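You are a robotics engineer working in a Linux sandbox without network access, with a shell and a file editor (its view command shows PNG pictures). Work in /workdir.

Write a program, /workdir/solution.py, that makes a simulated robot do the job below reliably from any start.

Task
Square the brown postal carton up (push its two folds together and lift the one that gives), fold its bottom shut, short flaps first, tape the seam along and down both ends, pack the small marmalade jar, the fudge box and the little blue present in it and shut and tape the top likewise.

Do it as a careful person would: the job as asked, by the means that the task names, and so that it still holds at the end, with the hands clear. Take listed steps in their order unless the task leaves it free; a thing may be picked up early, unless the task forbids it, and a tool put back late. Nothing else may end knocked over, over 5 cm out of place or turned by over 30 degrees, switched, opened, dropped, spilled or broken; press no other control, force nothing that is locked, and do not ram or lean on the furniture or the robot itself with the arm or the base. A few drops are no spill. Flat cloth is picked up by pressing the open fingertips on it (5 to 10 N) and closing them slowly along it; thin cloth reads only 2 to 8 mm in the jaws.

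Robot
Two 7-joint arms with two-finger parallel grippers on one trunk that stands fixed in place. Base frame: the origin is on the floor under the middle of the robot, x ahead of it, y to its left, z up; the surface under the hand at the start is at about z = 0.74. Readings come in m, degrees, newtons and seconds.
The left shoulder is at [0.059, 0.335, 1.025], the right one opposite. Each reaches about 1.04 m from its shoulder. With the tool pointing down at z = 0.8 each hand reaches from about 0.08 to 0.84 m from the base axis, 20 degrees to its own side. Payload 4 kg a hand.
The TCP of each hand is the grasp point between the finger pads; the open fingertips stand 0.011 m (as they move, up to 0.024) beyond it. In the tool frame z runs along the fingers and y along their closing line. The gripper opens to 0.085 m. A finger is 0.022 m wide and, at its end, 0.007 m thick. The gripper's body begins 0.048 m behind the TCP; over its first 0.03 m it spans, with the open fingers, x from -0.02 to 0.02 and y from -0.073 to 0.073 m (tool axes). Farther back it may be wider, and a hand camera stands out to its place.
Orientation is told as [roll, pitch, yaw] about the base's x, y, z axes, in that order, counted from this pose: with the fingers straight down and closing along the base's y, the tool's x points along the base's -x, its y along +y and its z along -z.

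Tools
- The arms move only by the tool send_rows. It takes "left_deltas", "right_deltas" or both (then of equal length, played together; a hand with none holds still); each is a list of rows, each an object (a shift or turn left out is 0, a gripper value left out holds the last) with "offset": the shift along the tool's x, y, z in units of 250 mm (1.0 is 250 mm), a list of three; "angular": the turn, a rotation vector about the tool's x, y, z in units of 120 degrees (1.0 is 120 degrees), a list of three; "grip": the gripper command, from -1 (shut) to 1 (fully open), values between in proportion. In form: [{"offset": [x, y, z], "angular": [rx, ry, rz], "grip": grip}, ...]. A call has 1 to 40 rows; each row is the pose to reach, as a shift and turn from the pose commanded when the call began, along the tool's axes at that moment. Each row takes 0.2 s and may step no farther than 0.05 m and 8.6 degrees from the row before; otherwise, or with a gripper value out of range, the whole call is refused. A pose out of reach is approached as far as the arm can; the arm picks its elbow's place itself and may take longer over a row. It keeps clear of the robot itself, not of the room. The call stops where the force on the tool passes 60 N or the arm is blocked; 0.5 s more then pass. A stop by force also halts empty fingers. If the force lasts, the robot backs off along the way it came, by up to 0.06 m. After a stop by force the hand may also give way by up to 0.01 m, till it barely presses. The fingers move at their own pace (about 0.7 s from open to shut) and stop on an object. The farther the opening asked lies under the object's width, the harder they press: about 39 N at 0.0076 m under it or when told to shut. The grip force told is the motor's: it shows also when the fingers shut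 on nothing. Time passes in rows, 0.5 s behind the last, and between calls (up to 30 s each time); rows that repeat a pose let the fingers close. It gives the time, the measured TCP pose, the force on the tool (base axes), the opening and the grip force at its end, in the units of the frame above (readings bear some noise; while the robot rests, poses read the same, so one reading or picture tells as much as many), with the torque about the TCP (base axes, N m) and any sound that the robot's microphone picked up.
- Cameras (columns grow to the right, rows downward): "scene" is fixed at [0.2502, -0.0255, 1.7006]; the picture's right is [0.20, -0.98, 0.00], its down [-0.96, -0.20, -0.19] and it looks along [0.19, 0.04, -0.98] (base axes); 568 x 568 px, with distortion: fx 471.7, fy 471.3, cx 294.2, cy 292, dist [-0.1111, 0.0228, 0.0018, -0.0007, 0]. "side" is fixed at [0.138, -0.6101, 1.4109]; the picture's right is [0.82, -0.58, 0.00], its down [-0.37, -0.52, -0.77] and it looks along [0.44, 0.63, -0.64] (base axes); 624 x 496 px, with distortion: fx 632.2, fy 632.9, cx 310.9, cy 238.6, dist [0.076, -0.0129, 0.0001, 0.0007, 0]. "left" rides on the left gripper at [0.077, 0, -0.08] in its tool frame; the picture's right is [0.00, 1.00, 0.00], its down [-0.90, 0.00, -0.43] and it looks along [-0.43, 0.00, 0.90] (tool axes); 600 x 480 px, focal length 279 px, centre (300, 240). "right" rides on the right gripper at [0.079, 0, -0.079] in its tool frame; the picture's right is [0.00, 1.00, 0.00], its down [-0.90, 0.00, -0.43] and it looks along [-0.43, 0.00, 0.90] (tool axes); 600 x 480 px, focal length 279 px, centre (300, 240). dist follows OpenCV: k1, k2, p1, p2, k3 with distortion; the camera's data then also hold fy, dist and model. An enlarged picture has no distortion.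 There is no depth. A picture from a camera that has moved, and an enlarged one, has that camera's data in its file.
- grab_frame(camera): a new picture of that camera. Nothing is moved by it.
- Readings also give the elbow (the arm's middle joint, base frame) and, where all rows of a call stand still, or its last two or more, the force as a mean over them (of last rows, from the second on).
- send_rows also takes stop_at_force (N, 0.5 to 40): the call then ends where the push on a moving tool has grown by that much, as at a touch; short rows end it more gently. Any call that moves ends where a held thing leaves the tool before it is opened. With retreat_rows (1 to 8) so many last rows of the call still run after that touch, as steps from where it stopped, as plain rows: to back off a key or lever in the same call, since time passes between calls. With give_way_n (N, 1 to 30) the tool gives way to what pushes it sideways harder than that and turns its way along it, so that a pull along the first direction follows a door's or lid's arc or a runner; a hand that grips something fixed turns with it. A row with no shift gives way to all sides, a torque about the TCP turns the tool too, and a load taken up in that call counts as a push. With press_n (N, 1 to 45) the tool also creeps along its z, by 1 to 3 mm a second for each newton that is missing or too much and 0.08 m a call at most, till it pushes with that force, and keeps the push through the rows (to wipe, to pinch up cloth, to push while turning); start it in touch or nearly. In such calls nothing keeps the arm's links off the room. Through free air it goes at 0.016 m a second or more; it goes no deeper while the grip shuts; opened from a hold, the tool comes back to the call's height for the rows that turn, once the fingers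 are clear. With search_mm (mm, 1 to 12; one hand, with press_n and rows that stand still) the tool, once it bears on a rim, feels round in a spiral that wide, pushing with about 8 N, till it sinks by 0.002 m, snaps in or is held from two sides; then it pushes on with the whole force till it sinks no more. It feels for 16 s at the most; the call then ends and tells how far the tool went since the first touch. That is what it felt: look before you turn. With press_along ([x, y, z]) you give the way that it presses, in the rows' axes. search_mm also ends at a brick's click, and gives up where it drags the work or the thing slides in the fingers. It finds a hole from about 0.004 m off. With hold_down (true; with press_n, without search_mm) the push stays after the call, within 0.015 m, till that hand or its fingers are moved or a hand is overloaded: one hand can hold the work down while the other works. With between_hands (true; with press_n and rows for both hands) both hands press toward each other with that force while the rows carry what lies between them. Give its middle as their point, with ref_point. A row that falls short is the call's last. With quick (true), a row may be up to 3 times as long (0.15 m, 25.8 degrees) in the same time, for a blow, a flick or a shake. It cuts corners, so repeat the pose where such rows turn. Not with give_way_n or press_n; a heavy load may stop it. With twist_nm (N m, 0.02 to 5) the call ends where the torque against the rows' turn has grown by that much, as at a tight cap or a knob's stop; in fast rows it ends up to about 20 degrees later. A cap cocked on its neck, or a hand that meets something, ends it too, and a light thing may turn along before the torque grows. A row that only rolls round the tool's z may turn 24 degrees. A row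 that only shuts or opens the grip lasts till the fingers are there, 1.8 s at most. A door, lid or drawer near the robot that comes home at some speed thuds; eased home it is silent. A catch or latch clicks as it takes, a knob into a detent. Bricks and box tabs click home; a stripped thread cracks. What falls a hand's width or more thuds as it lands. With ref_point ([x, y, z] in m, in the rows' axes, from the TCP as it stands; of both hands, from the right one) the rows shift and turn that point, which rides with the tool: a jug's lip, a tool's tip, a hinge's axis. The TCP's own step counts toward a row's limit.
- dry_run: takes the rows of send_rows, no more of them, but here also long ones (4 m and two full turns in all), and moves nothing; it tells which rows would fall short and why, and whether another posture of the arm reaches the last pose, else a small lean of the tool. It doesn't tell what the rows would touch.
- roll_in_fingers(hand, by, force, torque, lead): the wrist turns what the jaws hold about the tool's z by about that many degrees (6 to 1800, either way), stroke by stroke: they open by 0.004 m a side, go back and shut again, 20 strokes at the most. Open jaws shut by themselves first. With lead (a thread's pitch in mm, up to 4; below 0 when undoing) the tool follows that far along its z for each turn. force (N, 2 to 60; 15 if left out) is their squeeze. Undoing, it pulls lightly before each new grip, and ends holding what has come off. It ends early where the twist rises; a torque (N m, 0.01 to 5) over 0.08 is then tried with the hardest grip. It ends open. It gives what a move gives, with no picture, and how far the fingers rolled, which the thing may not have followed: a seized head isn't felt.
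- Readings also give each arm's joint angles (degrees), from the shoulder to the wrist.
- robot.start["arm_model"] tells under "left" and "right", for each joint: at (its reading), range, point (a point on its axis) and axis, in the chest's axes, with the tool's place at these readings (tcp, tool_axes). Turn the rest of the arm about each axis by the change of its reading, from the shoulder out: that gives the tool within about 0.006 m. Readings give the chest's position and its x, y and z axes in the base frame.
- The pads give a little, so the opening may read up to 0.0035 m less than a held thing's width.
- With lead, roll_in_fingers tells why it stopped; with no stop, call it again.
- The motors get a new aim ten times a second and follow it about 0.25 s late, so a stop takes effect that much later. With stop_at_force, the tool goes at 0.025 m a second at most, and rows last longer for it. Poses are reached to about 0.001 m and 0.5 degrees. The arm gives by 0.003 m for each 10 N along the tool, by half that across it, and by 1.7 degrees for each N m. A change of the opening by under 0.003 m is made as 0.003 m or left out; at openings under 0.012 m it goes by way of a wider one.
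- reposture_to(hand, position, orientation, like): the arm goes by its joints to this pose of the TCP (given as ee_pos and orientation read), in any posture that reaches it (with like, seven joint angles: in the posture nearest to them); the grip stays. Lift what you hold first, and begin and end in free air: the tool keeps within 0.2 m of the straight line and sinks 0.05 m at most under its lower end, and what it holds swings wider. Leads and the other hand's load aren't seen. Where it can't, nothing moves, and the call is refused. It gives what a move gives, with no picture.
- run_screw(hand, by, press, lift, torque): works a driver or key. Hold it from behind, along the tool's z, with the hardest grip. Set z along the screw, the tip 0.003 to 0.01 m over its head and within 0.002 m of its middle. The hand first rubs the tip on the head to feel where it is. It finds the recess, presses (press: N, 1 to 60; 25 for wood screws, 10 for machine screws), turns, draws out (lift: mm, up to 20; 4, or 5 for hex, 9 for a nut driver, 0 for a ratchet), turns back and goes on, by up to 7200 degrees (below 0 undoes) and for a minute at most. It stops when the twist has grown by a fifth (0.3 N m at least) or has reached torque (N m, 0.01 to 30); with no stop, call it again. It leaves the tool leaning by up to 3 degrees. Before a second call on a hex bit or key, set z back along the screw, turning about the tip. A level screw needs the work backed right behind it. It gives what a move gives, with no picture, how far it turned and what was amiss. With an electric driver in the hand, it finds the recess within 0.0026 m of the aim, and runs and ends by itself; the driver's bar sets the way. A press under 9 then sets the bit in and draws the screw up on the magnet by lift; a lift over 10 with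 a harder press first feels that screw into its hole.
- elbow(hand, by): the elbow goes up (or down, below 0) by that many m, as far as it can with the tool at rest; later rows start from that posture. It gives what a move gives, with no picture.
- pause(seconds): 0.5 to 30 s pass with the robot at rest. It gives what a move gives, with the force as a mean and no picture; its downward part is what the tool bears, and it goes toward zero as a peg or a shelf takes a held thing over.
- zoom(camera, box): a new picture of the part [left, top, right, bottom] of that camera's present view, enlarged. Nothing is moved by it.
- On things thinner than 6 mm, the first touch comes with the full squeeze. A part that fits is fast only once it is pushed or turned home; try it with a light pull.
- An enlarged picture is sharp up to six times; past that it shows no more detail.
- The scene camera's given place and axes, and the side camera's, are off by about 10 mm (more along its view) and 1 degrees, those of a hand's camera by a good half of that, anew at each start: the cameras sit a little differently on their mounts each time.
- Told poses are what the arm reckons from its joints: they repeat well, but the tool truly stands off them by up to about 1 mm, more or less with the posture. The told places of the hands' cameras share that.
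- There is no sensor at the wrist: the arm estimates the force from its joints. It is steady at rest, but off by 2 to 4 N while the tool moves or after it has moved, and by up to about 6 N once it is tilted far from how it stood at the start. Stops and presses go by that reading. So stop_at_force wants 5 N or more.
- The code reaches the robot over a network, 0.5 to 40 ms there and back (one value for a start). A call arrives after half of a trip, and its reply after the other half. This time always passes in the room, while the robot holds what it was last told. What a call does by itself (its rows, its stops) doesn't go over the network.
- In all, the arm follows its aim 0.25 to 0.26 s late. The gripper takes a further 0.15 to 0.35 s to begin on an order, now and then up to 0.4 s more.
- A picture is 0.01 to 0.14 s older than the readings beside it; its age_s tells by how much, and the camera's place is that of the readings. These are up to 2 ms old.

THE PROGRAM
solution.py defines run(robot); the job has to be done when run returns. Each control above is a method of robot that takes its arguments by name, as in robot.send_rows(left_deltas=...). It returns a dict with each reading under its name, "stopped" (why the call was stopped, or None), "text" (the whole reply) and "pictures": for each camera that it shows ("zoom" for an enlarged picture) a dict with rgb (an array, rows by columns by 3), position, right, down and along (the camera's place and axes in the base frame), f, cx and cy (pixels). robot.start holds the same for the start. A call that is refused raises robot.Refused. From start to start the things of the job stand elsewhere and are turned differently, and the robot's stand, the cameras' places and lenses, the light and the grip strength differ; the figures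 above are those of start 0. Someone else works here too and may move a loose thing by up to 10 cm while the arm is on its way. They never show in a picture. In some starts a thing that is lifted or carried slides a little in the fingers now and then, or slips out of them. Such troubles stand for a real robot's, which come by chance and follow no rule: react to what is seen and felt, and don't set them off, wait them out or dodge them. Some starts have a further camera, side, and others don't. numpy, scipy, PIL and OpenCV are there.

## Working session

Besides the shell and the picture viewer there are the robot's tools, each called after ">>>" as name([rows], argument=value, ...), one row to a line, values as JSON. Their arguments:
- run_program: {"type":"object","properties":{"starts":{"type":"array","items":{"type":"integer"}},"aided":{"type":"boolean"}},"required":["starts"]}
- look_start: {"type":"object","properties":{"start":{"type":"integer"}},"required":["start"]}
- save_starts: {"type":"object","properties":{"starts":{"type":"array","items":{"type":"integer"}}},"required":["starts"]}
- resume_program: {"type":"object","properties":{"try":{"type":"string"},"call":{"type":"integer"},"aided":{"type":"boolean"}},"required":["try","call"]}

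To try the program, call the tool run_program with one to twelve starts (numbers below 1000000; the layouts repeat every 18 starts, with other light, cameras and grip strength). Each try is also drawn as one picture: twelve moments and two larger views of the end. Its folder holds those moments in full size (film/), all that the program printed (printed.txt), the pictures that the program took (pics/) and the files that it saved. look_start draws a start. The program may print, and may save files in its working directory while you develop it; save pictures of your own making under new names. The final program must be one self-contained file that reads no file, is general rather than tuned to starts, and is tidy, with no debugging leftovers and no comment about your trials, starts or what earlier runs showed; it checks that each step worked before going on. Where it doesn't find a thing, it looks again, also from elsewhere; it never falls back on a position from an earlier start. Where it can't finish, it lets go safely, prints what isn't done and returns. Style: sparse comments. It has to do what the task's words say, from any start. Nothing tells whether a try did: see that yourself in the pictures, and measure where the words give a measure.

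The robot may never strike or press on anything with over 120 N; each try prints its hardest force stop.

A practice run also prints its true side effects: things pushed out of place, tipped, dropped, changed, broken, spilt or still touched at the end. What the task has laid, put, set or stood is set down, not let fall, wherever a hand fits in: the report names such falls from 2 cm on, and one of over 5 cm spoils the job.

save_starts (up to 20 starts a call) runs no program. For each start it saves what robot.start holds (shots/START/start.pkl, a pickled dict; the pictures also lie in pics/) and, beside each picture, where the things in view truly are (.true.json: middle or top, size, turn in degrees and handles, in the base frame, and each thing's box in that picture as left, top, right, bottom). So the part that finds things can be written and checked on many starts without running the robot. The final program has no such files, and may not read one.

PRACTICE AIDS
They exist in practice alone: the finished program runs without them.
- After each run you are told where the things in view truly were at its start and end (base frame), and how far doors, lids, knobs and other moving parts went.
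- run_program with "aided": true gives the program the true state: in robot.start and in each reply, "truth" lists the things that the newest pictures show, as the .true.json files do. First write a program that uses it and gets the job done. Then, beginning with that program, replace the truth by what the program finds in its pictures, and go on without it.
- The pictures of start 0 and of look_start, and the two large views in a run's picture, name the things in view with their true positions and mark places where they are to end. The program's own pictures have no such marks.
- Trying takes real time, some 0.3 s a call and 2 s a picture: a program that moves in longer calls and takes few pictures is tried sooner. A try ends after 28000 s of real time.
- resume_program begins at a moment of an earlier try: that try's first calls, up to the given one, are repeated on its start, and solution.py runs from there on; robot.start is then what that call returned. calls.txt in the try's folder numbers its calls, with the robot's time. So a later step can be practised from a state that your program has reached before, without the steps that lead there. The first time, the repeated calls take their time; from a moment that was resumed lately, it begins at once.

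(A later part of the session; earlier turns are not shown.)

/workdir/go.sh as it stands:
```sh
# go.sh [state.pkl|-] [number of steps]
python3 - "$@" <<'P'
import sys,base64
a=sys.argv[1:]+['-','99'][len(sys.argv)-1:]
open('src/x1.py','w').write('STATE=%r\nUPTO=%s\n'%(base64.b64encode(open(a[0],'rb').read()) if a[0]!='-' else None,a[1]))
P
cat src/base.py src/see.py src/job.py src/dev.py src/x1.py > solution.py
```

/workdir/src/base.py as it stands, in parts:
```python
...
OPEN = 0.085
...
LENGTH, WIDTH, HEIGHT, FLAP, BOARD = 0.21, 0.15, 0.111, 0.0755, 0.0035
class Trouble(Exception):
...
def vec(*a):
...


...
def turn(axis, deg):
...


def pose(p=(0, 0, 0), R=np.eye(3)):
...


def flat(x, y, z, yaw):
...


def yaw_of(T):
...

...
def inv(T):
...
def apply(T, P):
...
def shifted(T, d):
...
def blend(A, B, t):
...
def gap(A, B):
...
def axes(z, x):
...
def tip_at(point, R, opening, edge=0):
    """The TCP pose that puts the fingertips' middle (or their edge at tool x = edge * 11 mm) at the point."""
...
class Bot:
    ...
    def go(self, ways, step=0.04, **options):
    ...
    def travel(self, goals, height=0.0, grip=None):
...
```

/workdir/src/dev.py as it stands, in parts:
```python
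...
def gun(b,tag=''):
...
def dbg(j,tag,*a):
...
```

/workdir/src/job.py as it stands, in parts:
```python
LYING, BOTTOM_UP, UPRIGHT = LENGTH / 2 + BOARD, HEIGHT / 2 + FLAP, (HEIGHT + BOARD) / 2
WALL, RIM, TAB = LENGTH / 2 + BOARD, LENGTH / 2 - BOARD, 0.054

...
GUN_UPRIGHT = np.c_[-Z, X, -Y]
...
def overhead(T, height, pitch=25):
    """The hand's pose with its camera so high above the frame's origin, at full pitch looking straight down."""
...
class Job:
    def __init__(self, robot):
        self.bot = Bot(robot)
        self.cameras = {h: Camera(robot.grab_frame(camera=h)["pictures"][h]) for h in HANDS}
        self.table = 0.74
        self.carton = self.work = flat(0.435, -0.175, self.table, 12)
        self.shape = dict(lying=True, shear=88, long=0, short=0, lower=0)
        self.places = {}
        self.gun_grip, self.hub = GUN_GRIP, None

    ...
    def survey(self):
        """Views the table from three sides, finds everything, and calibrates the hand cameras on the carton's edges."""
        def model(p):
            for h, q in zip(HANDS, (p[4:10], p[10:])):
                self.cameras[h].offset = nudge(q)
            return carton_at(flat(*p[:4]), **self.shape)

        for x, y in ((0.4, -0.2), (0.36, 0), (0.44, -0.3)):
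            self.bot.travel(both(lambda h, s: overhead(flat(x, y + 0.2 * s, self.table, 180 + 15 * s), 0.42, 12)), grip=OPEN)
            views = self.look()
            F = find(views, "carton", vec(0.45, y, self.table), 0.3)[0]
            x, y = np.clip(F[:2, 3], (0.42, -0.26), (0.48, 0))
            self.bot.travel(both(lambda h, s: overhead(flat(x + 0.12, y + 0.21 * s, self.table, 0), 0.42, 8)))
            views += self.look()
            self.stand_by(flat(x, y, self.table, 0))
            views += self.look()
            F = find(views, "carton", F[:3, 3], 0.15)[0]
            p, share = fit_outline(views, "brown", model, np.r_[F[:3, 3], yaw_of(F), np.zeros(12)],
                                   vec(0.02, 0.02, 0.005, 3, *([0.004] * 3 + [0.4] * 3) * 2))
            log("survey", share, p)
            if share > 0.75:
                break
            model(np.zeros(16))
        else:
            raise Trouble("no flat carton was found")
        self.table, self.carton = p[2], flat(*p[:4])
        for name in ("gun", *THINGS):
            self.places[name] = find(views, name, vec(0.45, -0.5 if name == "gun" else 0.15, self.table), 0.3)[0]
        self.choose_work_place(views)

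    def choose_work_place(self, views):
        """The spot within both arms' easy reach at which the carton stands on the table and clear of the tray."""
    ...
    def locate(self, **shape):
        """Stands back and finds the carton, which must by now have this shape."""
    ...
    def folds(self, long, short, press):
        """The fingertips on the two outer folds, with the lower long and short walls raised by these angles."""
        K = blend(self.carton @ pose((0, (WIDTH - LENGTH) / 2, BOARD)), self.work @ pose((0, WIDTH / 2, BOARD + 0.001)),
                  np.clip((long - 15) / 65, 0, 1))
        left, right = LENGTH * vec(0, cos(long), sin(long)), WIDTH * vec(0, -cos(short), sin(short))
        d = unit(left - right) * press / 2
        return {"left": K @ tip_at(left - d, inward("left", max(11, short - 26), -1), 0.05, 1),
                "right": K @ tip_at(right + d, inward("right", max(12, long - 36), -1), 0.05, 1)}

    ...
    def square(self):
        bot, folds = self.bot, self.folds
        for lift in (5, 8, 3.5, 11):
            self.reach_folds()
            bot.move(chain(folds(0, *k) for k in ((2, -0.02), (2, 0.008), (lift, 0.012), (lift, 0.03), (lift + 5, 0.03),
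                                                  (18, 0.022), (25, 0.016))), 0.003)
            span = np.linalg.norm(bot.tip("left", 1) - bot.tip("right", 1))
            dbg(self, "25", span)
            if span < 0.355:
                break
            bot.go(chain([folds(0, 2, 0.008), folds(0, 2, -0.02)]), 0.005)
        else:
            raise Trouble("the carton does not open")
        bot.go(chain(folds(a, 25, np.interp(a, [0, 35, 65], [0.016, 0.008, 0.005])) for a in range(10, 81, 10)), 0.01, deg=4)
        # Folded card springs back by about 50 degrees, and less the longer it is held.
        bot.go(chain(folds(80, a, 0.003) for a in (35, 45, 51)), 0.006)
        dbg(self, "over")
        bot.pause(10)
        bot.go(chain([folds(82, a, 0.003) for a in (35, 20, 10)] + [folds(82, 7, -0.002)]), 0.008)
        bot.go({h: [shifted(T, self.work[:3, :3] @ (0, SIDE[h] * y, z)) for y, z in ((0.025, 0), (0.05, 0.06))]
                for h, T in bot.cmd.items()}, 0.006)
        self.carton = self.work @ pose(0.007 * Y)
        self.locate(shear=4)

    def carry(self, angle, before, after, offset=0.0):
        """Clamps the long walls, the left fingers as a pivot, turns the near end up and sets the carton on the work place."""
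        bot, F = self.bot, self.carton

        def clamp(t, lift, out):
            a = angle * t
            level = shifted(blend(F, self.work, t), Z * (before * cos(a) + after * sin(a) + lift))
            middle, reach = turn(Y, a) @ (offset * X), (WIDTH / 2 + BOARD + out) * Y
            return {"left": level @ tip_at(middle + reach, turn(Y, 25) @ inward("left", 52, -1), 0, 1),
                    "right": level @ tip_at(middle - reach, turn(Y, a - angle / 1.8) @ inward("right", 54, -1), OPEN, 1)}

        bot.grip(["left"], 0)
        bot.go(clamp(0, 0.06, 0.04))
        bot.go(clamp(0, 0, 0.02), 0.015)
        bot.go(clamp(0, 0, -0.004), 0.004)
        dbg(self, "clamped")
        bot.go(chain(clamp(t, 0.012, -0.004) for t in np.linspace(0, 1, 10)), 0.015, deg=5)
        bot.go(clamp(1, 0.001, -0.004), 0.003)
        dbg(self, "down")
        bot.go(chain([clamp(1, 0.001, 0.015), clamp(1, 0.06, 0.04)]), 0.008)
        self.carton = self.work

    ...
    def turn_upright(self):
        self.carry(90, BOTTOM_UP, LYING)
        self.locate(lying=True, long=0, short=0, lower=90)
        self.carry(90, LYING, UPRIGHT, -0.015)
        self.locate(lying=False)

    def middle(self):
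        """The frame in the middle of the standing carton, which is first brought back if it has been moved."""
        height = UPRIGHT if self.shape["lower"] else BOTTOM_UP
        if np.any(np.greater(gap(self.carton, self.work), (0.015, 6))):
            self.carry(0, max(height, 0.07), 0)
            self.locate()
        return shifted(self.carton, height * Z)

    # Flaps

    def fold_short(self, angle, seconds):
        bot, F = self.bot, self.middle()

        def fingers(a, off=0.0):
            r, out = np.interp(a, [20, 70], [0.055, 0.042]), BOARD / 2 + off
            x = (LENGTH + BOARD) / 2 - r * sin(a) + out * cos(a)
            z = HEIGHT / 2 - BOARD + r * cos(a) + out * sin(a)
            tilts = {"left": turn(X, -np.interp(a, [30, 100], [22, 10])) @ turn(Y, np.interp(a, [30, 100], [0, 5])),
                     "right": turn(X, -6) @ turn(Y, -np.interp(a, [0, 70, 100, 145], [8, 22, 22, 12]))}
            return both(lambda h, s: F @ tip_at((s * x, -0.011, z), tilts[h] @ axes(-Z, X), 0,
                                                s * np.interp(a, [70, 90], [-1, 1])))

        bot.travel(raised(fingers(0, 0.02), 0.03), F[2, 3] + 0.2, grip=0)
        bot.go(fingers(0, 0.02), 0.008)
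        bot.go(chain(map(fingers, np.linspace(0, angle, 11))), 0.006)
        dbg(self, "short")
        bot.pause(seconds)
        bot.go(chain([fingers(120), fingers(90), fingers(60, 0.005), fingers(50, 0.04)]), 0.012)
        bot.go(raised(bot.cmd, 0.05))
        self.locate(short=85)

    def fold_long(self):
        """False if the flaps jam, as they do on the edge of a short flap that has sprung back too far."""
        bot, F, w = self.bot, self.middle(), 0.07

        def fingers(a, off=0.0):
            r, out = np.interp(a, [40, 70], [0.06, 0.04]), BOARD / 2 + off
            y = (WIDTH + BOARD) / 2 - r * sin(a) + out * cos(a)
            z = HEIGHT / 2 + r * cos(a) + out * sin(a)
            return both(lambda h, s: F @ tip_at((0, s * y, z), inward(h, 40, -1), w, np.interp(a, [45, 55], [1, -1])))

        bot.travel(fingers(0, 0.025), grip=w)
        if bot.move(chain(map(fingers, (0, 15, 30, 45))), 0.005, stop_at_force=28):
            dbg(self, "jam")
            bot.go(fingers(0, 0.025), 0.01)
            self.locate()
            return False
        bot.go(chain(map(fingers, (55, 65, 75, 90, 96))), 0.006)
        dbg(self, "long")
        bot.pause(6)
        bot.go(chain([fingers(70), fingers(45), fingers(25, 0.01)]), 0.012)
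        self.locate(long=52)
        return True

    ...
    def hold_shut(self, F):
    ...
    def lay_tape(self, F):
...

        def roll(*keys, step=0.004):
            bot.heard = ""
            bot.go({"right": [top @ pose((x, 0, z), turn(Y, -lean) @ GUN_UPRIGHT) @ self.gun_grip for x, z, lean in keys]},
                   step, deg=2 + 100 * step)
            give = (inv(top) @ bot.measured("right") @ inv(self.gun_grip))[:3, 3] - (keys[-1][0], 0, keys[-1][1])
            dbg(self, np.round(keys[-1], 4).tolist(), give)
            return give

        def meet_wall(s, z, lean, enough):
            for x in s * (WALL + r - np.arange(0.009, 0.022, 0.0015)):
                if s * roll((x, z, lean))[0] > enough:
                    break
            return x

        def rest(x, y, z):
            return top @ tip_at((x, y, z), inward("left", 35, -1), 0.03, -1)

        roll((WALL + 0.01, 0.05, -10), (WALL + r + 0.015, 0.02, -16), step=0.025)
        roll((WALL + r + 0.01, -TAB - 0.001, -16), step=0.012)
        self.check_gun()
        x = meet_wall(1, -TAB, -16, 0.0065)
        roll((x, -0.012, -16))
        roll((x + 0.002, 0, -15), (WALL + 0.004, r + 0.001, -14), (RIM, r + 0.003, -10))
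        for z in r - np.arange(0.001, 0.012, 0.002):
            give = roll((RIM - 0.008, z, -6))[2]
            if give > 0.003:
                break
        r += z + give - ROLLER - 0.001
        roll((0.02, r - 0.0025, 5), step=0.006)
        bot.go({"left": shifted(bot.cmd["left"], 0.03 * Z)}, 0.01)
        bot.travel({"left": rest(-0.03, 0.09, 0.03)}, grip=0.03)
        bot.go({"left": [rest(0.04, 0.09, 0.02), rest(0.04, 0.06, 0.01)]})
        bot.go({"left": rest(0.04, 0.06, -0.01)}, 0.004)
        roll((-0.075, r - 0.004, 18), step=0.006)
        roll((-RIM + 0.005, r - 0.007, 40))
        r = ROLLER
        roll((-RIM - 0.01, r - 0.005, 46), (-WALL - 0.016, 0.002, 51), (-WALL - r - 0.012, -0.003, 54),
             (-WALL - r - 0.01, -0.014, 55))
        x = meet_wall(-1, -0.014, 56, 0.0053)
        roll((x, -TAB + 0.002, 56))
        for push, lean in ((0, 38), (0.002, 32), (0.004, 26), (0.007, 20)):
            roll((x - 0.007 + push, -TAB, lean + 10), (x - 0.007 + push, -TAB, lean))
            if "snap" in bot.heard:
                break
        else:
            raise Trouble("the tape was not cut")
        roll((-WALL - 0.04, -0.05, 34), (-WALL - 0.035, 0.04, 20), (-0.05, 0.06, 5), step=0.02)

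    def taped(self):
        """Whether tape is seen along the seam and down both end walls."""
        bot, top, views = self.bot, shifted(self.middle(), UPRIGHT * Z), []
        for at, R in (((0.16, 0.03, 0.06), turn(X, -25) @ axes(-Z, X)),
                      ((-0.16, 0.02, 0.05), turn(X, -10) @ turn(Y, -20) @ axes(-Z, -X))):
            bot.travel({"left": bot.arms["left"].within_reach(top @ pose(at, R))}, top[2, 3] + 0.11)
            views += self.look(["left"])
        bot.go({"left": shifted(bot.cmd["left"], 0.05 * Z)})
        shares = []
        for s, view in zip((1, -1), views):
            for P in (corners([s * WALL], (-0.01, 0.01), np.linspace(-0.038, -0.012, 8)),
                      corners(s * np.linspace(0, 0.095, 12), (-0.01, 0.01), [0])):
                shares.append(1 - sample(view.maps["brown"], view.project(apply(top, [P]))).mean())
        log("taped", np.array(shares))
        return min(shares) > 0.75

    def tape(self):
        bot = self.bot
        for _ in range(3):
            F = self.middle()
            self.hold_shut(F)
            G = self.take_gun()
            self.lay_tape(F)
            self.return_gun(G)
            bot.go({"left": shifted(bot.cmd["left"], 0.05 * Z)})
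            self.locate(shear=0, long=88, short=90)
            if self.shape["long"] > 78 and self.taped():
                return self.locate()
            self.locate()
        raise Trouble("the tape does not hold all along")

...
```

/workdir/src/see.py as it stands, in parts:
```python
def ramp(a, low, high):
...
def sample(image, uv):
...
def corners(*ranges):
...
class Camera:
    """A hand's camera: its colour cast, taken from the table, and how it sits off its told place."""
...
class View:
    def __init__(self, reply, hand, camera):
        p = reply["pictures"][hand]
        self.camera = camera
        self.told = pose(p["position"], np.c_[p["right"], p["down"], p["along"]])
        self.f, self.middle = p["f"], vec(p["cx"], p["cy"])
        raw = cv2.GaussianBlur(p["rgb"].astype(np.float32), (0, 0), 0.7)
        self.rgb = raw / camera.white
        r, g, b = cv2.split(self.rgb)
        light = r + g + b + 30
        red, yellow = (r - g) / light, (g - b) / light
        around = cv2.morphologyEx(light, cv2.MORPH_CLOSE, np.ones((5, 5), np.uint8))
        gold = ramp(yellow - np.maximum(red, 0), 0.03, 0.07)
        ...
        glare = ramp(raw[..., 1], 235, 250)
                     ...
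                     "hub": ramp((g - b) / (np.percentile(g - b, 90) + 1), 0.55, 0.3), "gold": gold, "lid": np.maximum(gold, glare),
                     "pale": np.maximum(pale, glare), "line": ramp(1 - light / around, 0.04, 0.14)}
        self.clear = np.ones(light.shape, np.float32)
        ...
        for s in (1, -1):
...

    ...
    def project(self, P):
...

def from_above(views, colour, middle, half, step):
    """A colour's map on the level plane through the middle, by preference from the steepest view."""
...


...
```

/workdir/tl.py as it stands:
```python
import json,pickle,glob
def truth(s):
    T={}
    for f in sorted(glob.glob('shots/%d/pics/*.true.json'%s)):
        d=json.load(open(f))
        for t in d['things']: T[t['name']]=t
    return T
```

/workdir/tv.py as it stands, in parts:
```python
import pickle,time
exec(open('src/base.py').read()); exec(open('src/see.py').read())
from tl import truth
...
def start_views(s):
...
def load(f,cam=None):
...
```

View /workdir/v/a.jpg

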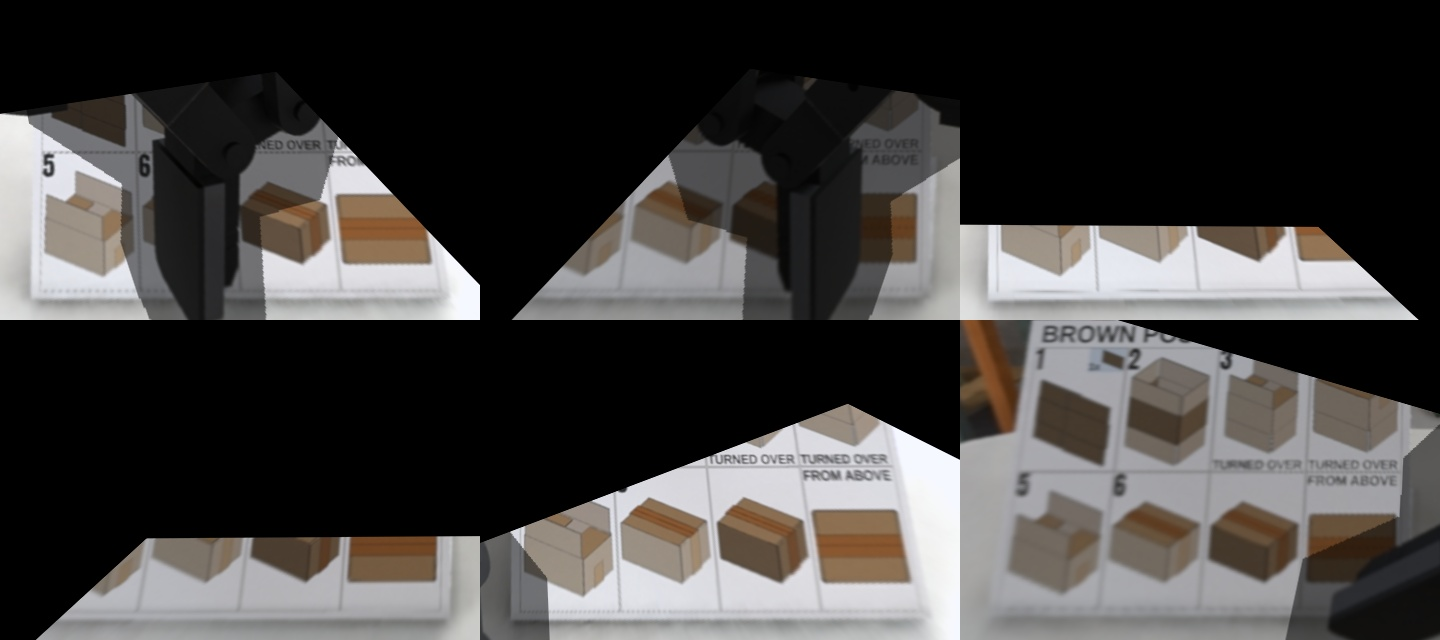

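```bash
cd /workdir && python3 - <<'P'
s=open('src/see.py').read()
s=s.replace('''def from_above(''','''def find_leaflet(views, table):
    """The frame at the foot of the leaflet that leans behind the work, with x into its face. None if there is none."""
    columns = np.arange(-1.5, 2) * 0.102
    drawn = (corners([0], columns, (0.079, 0.205))[:, None] + corners([0], (-0.022, 0.022), (-0.019, 0.019))).reshape(-1, 3)
    blank = np.r_[corners([0], np.linspace(-0.2, 0.2, 9), (0.004, 0.02, 0.145)), corners([0], (-0.21, 0.21), (0.06, 0.1))]
    frames = np.array([flat(x, y, table, yaw) for x, y, yaw in corners(
        np.arange(0.52, 0.86, 0.01), np.arange(-0.45, 0.1, 0.015), range(-30, 31, 3))]) @ pose(R=turn(Y, 25))
    shares = []
    for points in (drawn, blank):
        P = points @ frames[:, :3, :3].transpose(0, 2, 1) + frames[:, None, :3, 3]
        sums = sum(sample(np.dstack([v.clear * v.maps["brown"], v.clear]), v.project(P)).sum(1) for v in views)
        shares.append(sums[:, 0] / (sums[:, 1] + 10))
    score = shares[0] - 2 * shares[1]
    log("leaflet", frames[score.argmax()][:2, 3], yaw_of(frames[score.argmax()]), score.max())
    return frames[score.argmax()] if score.max() > 0.25 else None


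def from_above(''',1)
open('src/see.py','w').write(s)
P
cat > t5.py <<'P'
exec(open('tv.py').read())
log=print
R='runs/050_start11/'
name,st=pickle.load(open(R+'state55.pkl','rb'))
vs=[]
for f in ('g004_left','g005_right','g007_left','g008_right','g011_left','g012_right'):
    d,h=load(R+f+'.pkl'); c=Camera(d['pictures'][h]); c.__dict__.update(st['cams'][h]); vs.append(View(d,h,c))
P=corners([0],np.arange(.1,-.1,-.001),np.arange(.15,.02,-.001)).reshape(200,-1,3)
for a in (22,24,25,26,28):
    A,B=[sample(v.rgb[...,2].copy(),v.project(apply(pose((.6635,-.17,.74),turn(Y,a)),P))) for v in vs[4:]]; m=(A>0)&(B>0)
    print(a,np.corrcoef(A[m],B[m])[0,1])
t=time.time(); find_leaflet(vs,.74); print(time.time()-t)
for s in range(18):
    t=truth(s).get('carton leaflet')
    print(s,t and (apply(flat(*t['centre'],t['yaw']+90),(-.0965,0,0))[:2].round(3),t['yaw']+90),end=' '); find_leaflet(start_views(s),.74)
P
python3 t5.py
```

```text
22 0.8538178048278634
24 0.9140405194217733
25 0.9386057202370675
26 0.9560672891781913
28 0.9582604184175071
leaflet [ 0.66  -0.165] -3.0000000000000004 0.49625337
1.0564689636230469
0 None leaflet [ 0.65  -0.075] -9.0 0.40546003
1 None leaflet [ 0.76 -0.21] -24.0 0.37699163
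2 (array([ 0.628, -0.271]), 18.0) leaflet [ 0.65  -0.375] 9.0 0.3136686
3 (array([ 0.635, -0.202]), -12.0) leaflet [ 0.63  -0.195] -18.000000000000004 0.35392997
4 (array([ 0.682, -0.097]), 0.0) leaflet [ 0.67  -0.105] 0.0 0.3803328
5 (array([ 0.764, -0.27 ]), 0.0) leaflet [ 0.76 -0.36] 0.0 0.37964895
6 None leaflet [ 0.77  -0.435] -9.0 0.42738295
7 None leaflet [ 0.65 -0.33] 0.0 0.41221902
8 None leaflet [ 0.68  -0.285] 12.0 0.3903105
9 None leaflet [ 0.77 -0.3 ] 12.0 0.46997982
10 None leaflet [ 0.69  -0.045] -9.0 0.39062783
11 (array([ 0.664, -0.17 ]), 0.0) leaflet [ 0.66 -0.27] 0.0 0.48700938
12 None leaflet [ 0.63  -0.375] 12.0 0.35383433
13 (array([ 0.679, -0.179]), -1.0) leaflet [ 0.68  -0.195] -15.000000000000002 0.405094
14 None leaflet [ 0.66 -0.15] -12.0 0.2929709
15 (array([ 0.682, -0.054]), -11.0) leaflet [ 0.66 -0.15] -15.000000000000002 0.38251036
16 (array([ 0.714, -0.12 ]), 0.0) leaflet [ 0.72 -0.12] 0.0 0.4929865
17 None leaflet [ 0.77  -0.045] -3.0000000000000004 0.44090557
```

```bash
cd /workdir && python3 - <<'P'
s=open('src/see.py').read()
i=s.index('def find_leaflet'); j=s.index('def from_above(')
s=s[:i]+'''def find_leaflet(views, table):
    """The frame at the foot of the leaflet that leans behind the work, x into its face, known by its eight drawings."""
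    columns = np.arange(-1.5, 2) * 0.102
    drawn = corners([0], np.r_[columns - 0.028, columns + 0.028], (0.052, 0.096, 0.2))
    blank = np.r_[corners([0], np.linspace(-0.2, 0.2, 9), (0.02, 0.135)), corners([0], (-0.26, -0.21, 0.21, 0.26), (0.05, 0.09))]

    def share(frames, points):
        P = points @ frames[:, :3, :3].transpose(0, 2, 1) + frames[:, None, :3, 3]
        sums = sum(sample(np.dstack([v.clear * v.maps["warm"], v.clear]), v.project(P)).sum(1) for v in views)
        return sums[:, 0] / (sums[:, 1] + 10)

    best = vec(0.68, -0.17, 0)
    for step in (vec(0.015, 0.02, 3), vec(0.003, 0.004, 1)):
        places = best + step * corners(*[range(-11, 12)] * 3)
        frames = np.array([flat(x, y, table, yaw) for x, y, yaw in places]) @ pose(R=turn(Y, 27))
        score = share(frames, drawn) - 2 * share(frames, blank)
        best = places[score.argmax()]
    log("leaflet", best, score.max())
    return frames[score.argmax()] if score.max() > 0.4 else None


'''+s[j:]
s=s.replace('''"pale": np.maximum(pale, glare),''','''"pale": np.maximum(pale, glare), "warm": ramp(np.minimum(red, yellow), 0.012, 0.025),''')
open('src/see.py','w').write(s)
P
python3 t5.py | tail -20
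```

```text
leaflet [ 0.665 -0.166 -1.   ] 0.7573628
0.9555091857910156
0 None leaflet [ 0.638 -0.134 -8.   ] 0.5603683
1 None leaflet [  0.74   -0.226 -17.   ] 0.43906963
2 (array([ 0.628, -0.271]), 18.0) leaflet [ 0.623 -0.274 15.   ] 0.54796374
3 (array([ 0.635, -0.202]), -12.0) leaflet [  0.632  -0.194 -15.   ] 0.582654
4 (array([ 0.682, -0.097]), 0.0) leaflet [ 0.674 -0.086 -2.   ] 0.5540545
5 (array([ 0.764, -0.27 ]), 0.0) leaflet [ 0.767 -0.322  7.   ] 0.47872975
6 None leaflet [ 0.77  -0.398  5.   ] 0.5167784
7 None leaflet [ 0.662 -0.322  0.   ] 0.57024646
8 None leaflet [ 0.668 -0.186  5.   ] 0.49837908
9 None leaflet [ 0.758 -0.21  14.   ] 0.592055
10 None leaflet [ 0.698 -0.026 -9.   ] 0.62376696
11 (array([ 0.664, -0.17 ]), 0.0) leaflet [ 0.662 -0.322 -2.   ] 0.6237899
12 None leaflet [ 0.638 -0.37  15.   ] 0.45338824
13 (array([ 0.679, -0.179]), -1.0) leaflet [ 0.674 -0.182  0.   ] 0.45846692
14 None leaflet [ 0.677 -0.146 -7.   ] 0.46948656
15 (array([ 0.682, -0.054]), -11.0) leaflet [  0.656  -0.206 -11.   ] 0.49971375
16 (array([ 0.714, -0.12 ]), 0.0) leaflet [ 0.725 -0.174 -2.   ] 0.54253036
17 None leaflet [ 0.788 -0.042 -5.   ] 0.5444793
```

```bash
cd /workdir && python3 - <<'P'
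s=open('src/job.py').read()
def rep(a,b):
    global s
    assert s.count(a)==1,(a,s.count(a))
    s=s.replace(a,b)
rep("LENGTH / 2 - BOARD, 0.054","LENGTH / 2 - BOARD, 0.05")
rep("overhead(flat(x + 0.12, y + 0.21 * s, self.table, 0), 0.42, 8)","overhead(flat(x + 0.16, y + 0.21 * s, self.table, 0), 0.44, 15)")
rep("""        self.places = {}
""","""        self.places, self.leaflet = {}, None
""")
rep("""        self.choose_work_place(views)

""","""        self.leaflet = find_leaflet(views, self.table)
        self.choose_work_place(views)

    def clear_of_leaflet(self, points):
        \"\"\"The work place, drawn back so far that these points of its frame are in front of the leaflet.\"\"\"
        if self.leaflet is None:
            return self.work
        D = inv(self.leaflet) @ self.work
        P = apply(D, points)
        depth = np.max(P[(abs(P[:, 1]) < 0.25) & (P[:, 2] < 0.33), 0], initial=0)
        return self.work @ pose(-X * min(depth / D[0, 0], 0.12))

""")
rep("""        K = blend(self.carton @ pose((0, (WIDTH - LENGTH) / 2, BOARD)), self.work @ pose((0, WIDTH / 2, BOARD + 0.001)),
                  np.clip((long - 15) / 65, 0, 1))
""","""        K = blend(self.carton @ pose((0, (WIDTH - LENGTH) / 2, BOARD)),
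                  self.clear_of_leaflet(TUBE_END) @ pose((0, WIDTH / 2, BOARD + 0.001)), np.clip((long - 15) / 65, 0, 1))
""")
rep("self.carton = self.work @ pose(0.007 * Y)","self.carton = self.clear_of_leaflet(TUBE_END) @ pose(0.007 * Y)")
rep("""WALL, RIM, TAB =""","""TUBE_END = corners([BOTTOM_UP + 0.02], (-0.08, 0.08), [0])
WALL, RIM, TAB =""")
rep("def carry(self, angle, before, after, offset=0.0):","def carry(self, goal, angle, before, after, offset=0.0):")
rep("and sets the carton on the work place.","and sets the carton down on the goal.")
rep("blend(F, self.work, t), Z * (before","blend(F, goal, t), Z * (before")
rep("""        self.carton = self.work

    def turn_bottom_up(self):
        self.carry(90, LYING, BOTTOM_UP)""","""        self.carton = goal

    def turn_bottom_up(self):
        self.carry(self.work, 90, LYING, BOTTOM_UP)""")
rep("self.carry(90, BOTTOM_UP, LYING)","self.carry(self.clear_of_leaflet(TUBE_END), 90, BOTTOM_UP, LYING)")
rep("self.carry(90, LYING, UPRIGHT, -0.015)","self.carry(self.work, 90, LYING, UPRIGHT, -0.015)")
rep('''    def middle(self):
        """The frame in the middle of the standing carton, which is first brought back if it has been moved."""
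        height = UPRIGHT if self.shape["lower"] else BOTTOM_UP
        if np.any(np.greater(gap(self.carton, self.work), (0.015, 6))):
            self.carry(0, max(height, 0.07), 0)
            self.locate()
        return shifted(self.carton, height * Z)
''','''    def middle(self):
        return shifted(self.carton, Z * (UPRIGHT if self.shape["lower"] else BOTTOM_UP))

    def bring_to(self, goal):
        for _ in range(3):
            if np.all(np.less(gap(self.carton, goal), (0.012, 5))):
                return self.middle()
            self.carry(goal, 0, max(self.middle()[2, 3] - self.table, 0.075), 0)
            self.locate()
        raise Trouble("the carton could not be brought to its place")
''')
rep("""        bot, F = self.bot, self.middle()
""","""        bot, F = self.bot, self.bring_to(self.work)
""")
rep("bot, F, w = self.bot, self.middle(), 0.07","bot, F, w = self.bot, self.bring_to(self.work), 0.07")
rep("""        self.middle()
        for _ in range(4):""","""        self.bring_to(self.work)
        for _ in range(4):""")
rep("""            F = self.middle()
            self.hold_shut(F)""","""            roll_and_wrist = np.r_[corners([0.285], (-0.03, 0.03), [0.012]), corners([0.27], (-0.1, -0.2, -0.28, -0.35), [0.09])]
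            F = self.bring_to(self.clear_of_leaflet(roll_and_wrist + Z * (self.middle()[2, 3] + UPRIGHT - self.table)))
            self.hold_shut(F)""")
rep("""        bot.travel({"left": rest(-0.03, 0.09, 0.03)}, grip=0.03)
""","""        ahead = (inv(top) @ self.work)[0, 3]
        if ahead > 0.008:
            # The left hand slides the carton away from the robot, to give the gun room at the near wall.
            bot.travel({"left": shifted(push(0.03), 0.1 * Z)}, grip=OPEN)
            bot.go({"left": [push(0.02), push(0.005)]}, 0.012)
            bot.go({"left": push(0)}, 0.003)
            top = top @ pose(ahead * X)
            bot.go({"left": push(-0.002), "right": gun(0.02 - ahead / 3, r - 0.0025, 5)}, 0.004)
            dbg(self, "pushed", ahead)
            bot.go({"left": [push(0.02), shifted(push(0.03), 0.1 * Z)]}, 0.015)
        bot.travel({"left": rest(-0.05, 0.09, 0.03)}, grip=0.03)
""")
rep("""        def roll(*keys, step=0.004):
            bot.heard = ""
            bot.go({"right": [top @ pose((x, 0, z), turn(Y, -lean) @ GUN_UPRIGHT) @ self.gun_grip for x, z, lean in keys]},
                   step, deg=2 + 100 * step)
""","""        def gun(x, z, lean):
            return top @ pose((x, 0, z), turn(Y, -lean) @ GUN_UPRIGHT) @ self.gun_grip

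        def roll(*keys, step=0.004):
            bot.heard = ""
            bot.go({"right": [gun(*key) for key in keys]}, step, deg=2 + 100 * step)
""")
rep("""        roll((WALL + 0.01, 0.05, -10), (WALL + r + 0.015, 0.02, -16), step=0.025)
""","""        def push(off):
            return top @ tip_at((-WALL - off, 0, -0.05), turn(X, -12) @ turn(Y, -12) @ axes(-Z, -X), OPEN, -1)

        roll((WALL + 0.01, 0.05, -10), (WALL + r + 0.015, 0.02, -16), step=0.025)
""")
rep("roll((x, -TAB + 0.002, 56))","roll((x, -TAB + 0.004, 56))")
rep("roll((x - 0.007 + push, -TAB, lean + 10), (x - 0.007 + push, -TAB, lean))","roll((x - 0.007 + more, -TAB + 0.002, lean + 10), (x - 0.007 + more, -TAB + 0.002, lean))")
rep("for push, lean in ((0, 38)","for more, lean in ((0, 38)")
rep("np.arange(0.009, 0.022, 0.0015)","np.arange(0.011, 0.018, 0.002)")
rep("meet_wall(1, -TAB, -16, 0.0065)","meet_wall(1, -TAB, -16, 0.007)")
rep("(0.16, 0.03, 0.06)","(0.16, 0.03, 0.105)")
open('src/job.py','w').write(s)
P
sh go.sh && python3 -c "import solution"
```

```text
(no output)
```

>>> run_program(starts=[12,3], aided=true)

```text
start 12: the program ran to its end; ended at 731 s after 292 calls; force stops 0; side effects: none; picture: runs/052_start12/film.png
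truly, at the start (base frame, m): brown postal carton middle [0.434, -0.282, 0.742], turned -80.0 degrees; small marmalade jar middle [0.378, 0.118, 0.772], turned -29.0 degrees; brown postal carton inside top [0.386, -0.291, 0.818], turned -80.0 degrees; fudge box middle [0.339, 0.048, 0.76], turned -26.0 degrees; little blue present middle [0.3, -0.022, 0.762], turned -31.0 degrees; red present tray middle [0.339, 0.048, 0.746], turned -29.0 degrees; brown postal carton back wall middle [0.46, -0.43, 0.751], turned to 178.0 degrees (shut 90.0, open 0.0); brown postal carton right wall middle [0.465, -0.46, 0.744], turned to 2.0 degrees (shut 90.0, open 0.0); brown postal carton back bottom flap middle [0.367, -0.446, 0.751], turned to 0.0 degrees (shut 90.0, open 0.0); brown postal carton right bottom flap middle [0.376, -0.475, 0.744], turned to -0.0 degrees (shut 90.0, open 0.0); brown postal carton back top flap middle [0.552, -0.414, 0.751], turned to 0.0 degrees (shut 90.0, open 0.0); brown postal carton right top flap middle [0.553, -0.445, 0.744], turned to -0.0 degrees (shut 90.0, open 0.0); red tape gun middle [0.433, -0.675, 0.769], turned -4.0 degrees; brown postal carton front bottom flap middle [0.342, -0.298, 0.742], turned to 0.0 degrees (shut 90.0, open 0.0); brown postal carton left wall middle [0.429, -0.253, 0.748], turned to 2.0 degrees (shut 90.0, open 0.0); brown postal carton front top flap middle [0.527, -0.267, 0.742], turned to 0.0 degrees (shut 90.0, open 0.0)
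truly, at the end (base frame, m): brown postal carton middle [0.422, -0.1, 0.797], turned 13.0 degrees; small marmalade jar middle [0.428, -0.178, 0.774], turned -54.0 degrees; fudge box middle [0.475, -0.122, 0.763], turned -171.0 degrees; little blue present middle [0.499, -0.195, 0.765], turned 4.0 degrees; brown postal carton front top flap middle [0.43, -0.137, 0.853], turned to 90.3 degrees (shut 90.0, open 0.0); brown postal carton back top flap middle [0.446, -0.213, 0.853], turned to 90.2 degrees (shut 90.0, open 0.0); brown postal carton left top flap middle [0.372, -0.19, 0.849], turned to 90.0 degrees (shut 90.0, open 0.0); brown postal carton right top flap middle [0.505, -0.159, 0.849], turned to 90.0 degrees (shut 90.0, open 0.0); brown postal carton back wall middle [0.455, -0.25, 0.797], turned to 89.5 degrees (shut 90.0, open 0.0); brown postal carton left wall middle [0.334, -0.199, 0.797], turned to 90.5 degrees (shut 90.0, open 0.0); brown postal carton right wall middle [0.543, -0.151, 0.797], turned to 90.5 degrees (shut 90.0, open 0.0); red present tray middle [0.339, 0.048, 0.746], turned -29.0 degrees; brown postal carton front bottom flap middle [0.43, -0.137, 0.742], turned to 90.0 degrees (shut 90.0, open 0.0); brown postal carton back bottom flap middle [0.446, -0.213, 0.742], turned to 90.0 degrees (shut 90.0, open 0.0); brown postal carton left bottom flap middle [0.372, -0.19, 0.745], turned to 89.7 degrees (shut 90.0, open 0.0); brown postal carton right bottom flap middle [0.505, -0.159, 0.745], turned to 89.7 degrees (shut 90.0, open 0.0)
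truly, parts that move: brown postal carton back wall turns from 90 (shut) to 0 (open) degrees: 178 at the start, 47 to 178 on the way, 89.5 at the end; brown postal carton right wall turns from 90 (shut) to 0 (open) degrees: 2 at the start, 2 to 133 on the way, 90.5 at the end; brown postal carton back bottom flap turns from 90 (shut) to 0 (open) degrees: 0 at the start, 0 to 90.3 on the way, 90 at the end; brown postal carton right bottom flap turns from 90 (shut) to 0 (open) degrees: -0 at the start, -0 to 141.9 on the way, 89.7 at the end; brown postal carton back top flap turns from 90 (shut) to 0 (open) degrees: 0 at the start, -0.9 to 90.3 on the way, 90.2 at the end; brown postal carton right top flap turns from 90 (shut) to 0 (open) degrees: -0 at the start, -0 to 139.5 on the way, 90 at the end; brown postal carton front bottom flap turns from 90 (shut) to 0 (open) degrees: 0 at the start, 0 to 90.3 on the way, 90 at the end; brown postal carton left wall turns from 90 (shut) to 0 (open) degrees: 2 at the start, 2 to 133 on the way, 90.5 at the end
The carton is packed, and taped shut at the bottom and the top.

start 3: the program ran to its end; ended at 693 s after 275 calls; force stops 0; side effects: parcel front top is still touched; picture: runs/052_start3/film.png
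truly, at the start (base frame, m): brown postal carton middle [0.384, -0.184, 0.742], turned -104.0 degrees; small marmalade jar middle [0.332, 0.063, 0.772], turned 122.0 degrees; brown postal carton inside top [0.335, -0.173, 0.818], turned -104.0 degrees; fudge box middle [0.4, 0.105, 0.76], turned 125.0 degrees; little blue present middle [0.467, 0.148, 0.762], turned 120.0 degrees; brown postal carton back top flap middle [0.439, -0.352, 0.751], turned to 0.0 degrees (shut 90.0, open 0.0); red present tray middle [0.4, 0.105, 0.746], turned 122.0 degrees; brown postal carton back wall middle [0.348, -0.33, 0.751], turned to 178.0 degrees (shut 90.0, open 0.0); brown postal carton front top flap middle [0.475, -0.207, 0.742], turned to 0.0 degrees (shut 90.0, open 0.0); carton leaflet middle [0.729, -0.222, 0.873], turned -102.0 degrees; brown postal carton left top flap middle [0.478, -0.177, 0.748], turned to 0.0 degrees (shut 90.0, open 0.0); brown postal carton left wall middle [0.391, -0.155, 0.748], turned to 2.0 degrees (shut 90.0, open 0.0); brown postal carton back bottom flap middle [0.256, -0.307, 0.751], turned to 0.0 degrees (shut 90.0, open 0.0); red tape gun middle [0.393, -0.651, 0.769], turned 15.0 degrees; brown postal carton front bottom flap middle [0.292, -0.162, 0.742], turned to 0.0 degrees (shut 90.0, open 0.0); brown postal carton left bottom flap middle [0.303, -0.134, 0.748], turned to 0.0 degrees (shut 90.0, open 0.0)
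truly, at the end (base frame, m): brown postal carton middle [0.42, -0.102, 0.797], turned 12.0 degrees; small marmalade jar middle [0.427, -0.179, 0.774], turned -88.0 degrees; brown postal carton inside top [0.437, -0.177, 0.748], turned 12.0 degrees; fudge box middle [0.473, -0.124, 0.763], turned -173.0 degrees; little blue present middle [0.499, -0.199, 0.765], turned 5.0 degrees; brown postal carton front top flap middle [0.428, -0.139, 0.853], turned to 90.3 degrees (shut 90.0, open 0.0); brown postal carton right top flap middle [0.503, -0.162, 0.849], turned to 90.0 degrees (shut 90.0, open 0.0); brown postal carton back top flap middle [0.444, -0.215, 0.853], turned to 90.2 degrees (shut 90.0, open 0.0); brown postal carton right wall middle [0.541, -0.154, 0.797], turned to 90.3 degrees (shut 90.0, open 0.0); brown postal carton left top flap middle [0.369, -0.192, 0.849], turned to 90.0 degrees (shut 90.0, open 0.0); red tape gun middle [0.339, -0.541, 0.769], turned 7.0 degrees; brown postal carton front bottom flap middle [0.428, -0.139, 0.742], turned to 90.0 degrees (shut 90.0, open 0.0); brown postal carton back wall middle [0.452, -0.252, 0.797], turned to 89.7 degrees (shut 90.0, open 0.0); brown postal carton back bottom flap middle [0.444, -0.215, 0.742], turned to 90.0 degrees (shut 90.0, open 0.0); brown postal carton left wall middle [0.332, -0.2, 0.797], turned to 90.3 degrees (shut 90.0, open 0.0); brown postal carton left bottom flap middle [0.369, -0.192, 0.745], turned to 89.7 degrees (shut 90.0, open 0.0)
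truly, parts that move: brown postal carton back top flap turns from 90 (shut) to 0 (open) degrees: 0 at the start, -0.1 to 90.3 on the way, 90.2 at the end; brown postal carton back wall turns from 90 (shut) to 0 (open) degrees: 178 at the start, 47.1 to 178 on the way, 89.7 at the end; brown postal carton front top flap turns from 90 (shut) to 0 (open) degrees: 0 at the start, -1.3 to 90.3 on the way, 90.3 at the end; brown postal carton left top flap turns from 90 (shut) to 0 (open) degrees: 0 at the start, 0 to 140.2 on the way, 90 at the end; brown postal carton left wall turns from 90 (shut) to 0 (open) degrees: 2 at the start, 2 to 132.9 on the way, 90.3 at the end; brown postal carton back bottom flap turns from 90 (shut) to 0 (open) degrees: 0 at the start, 0 to 90.3 on the way, 90 at the end; brown postal carton front bottom flap turns from 90 (shut) to 0 (open) degrees: 0 at the start, 0 to 90.3 on the way, 90 at the end; brown postal carton left bottom flap turns from 90 (shut) to 0 (open) degrees: 0 at the start, 0 to 138.4 on the way, 89.7 at the end
Stopped: stopped in row 6 (right hand): the held thing left the tool; the commanded pose is now the measured one. Not done: tape the top.
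```

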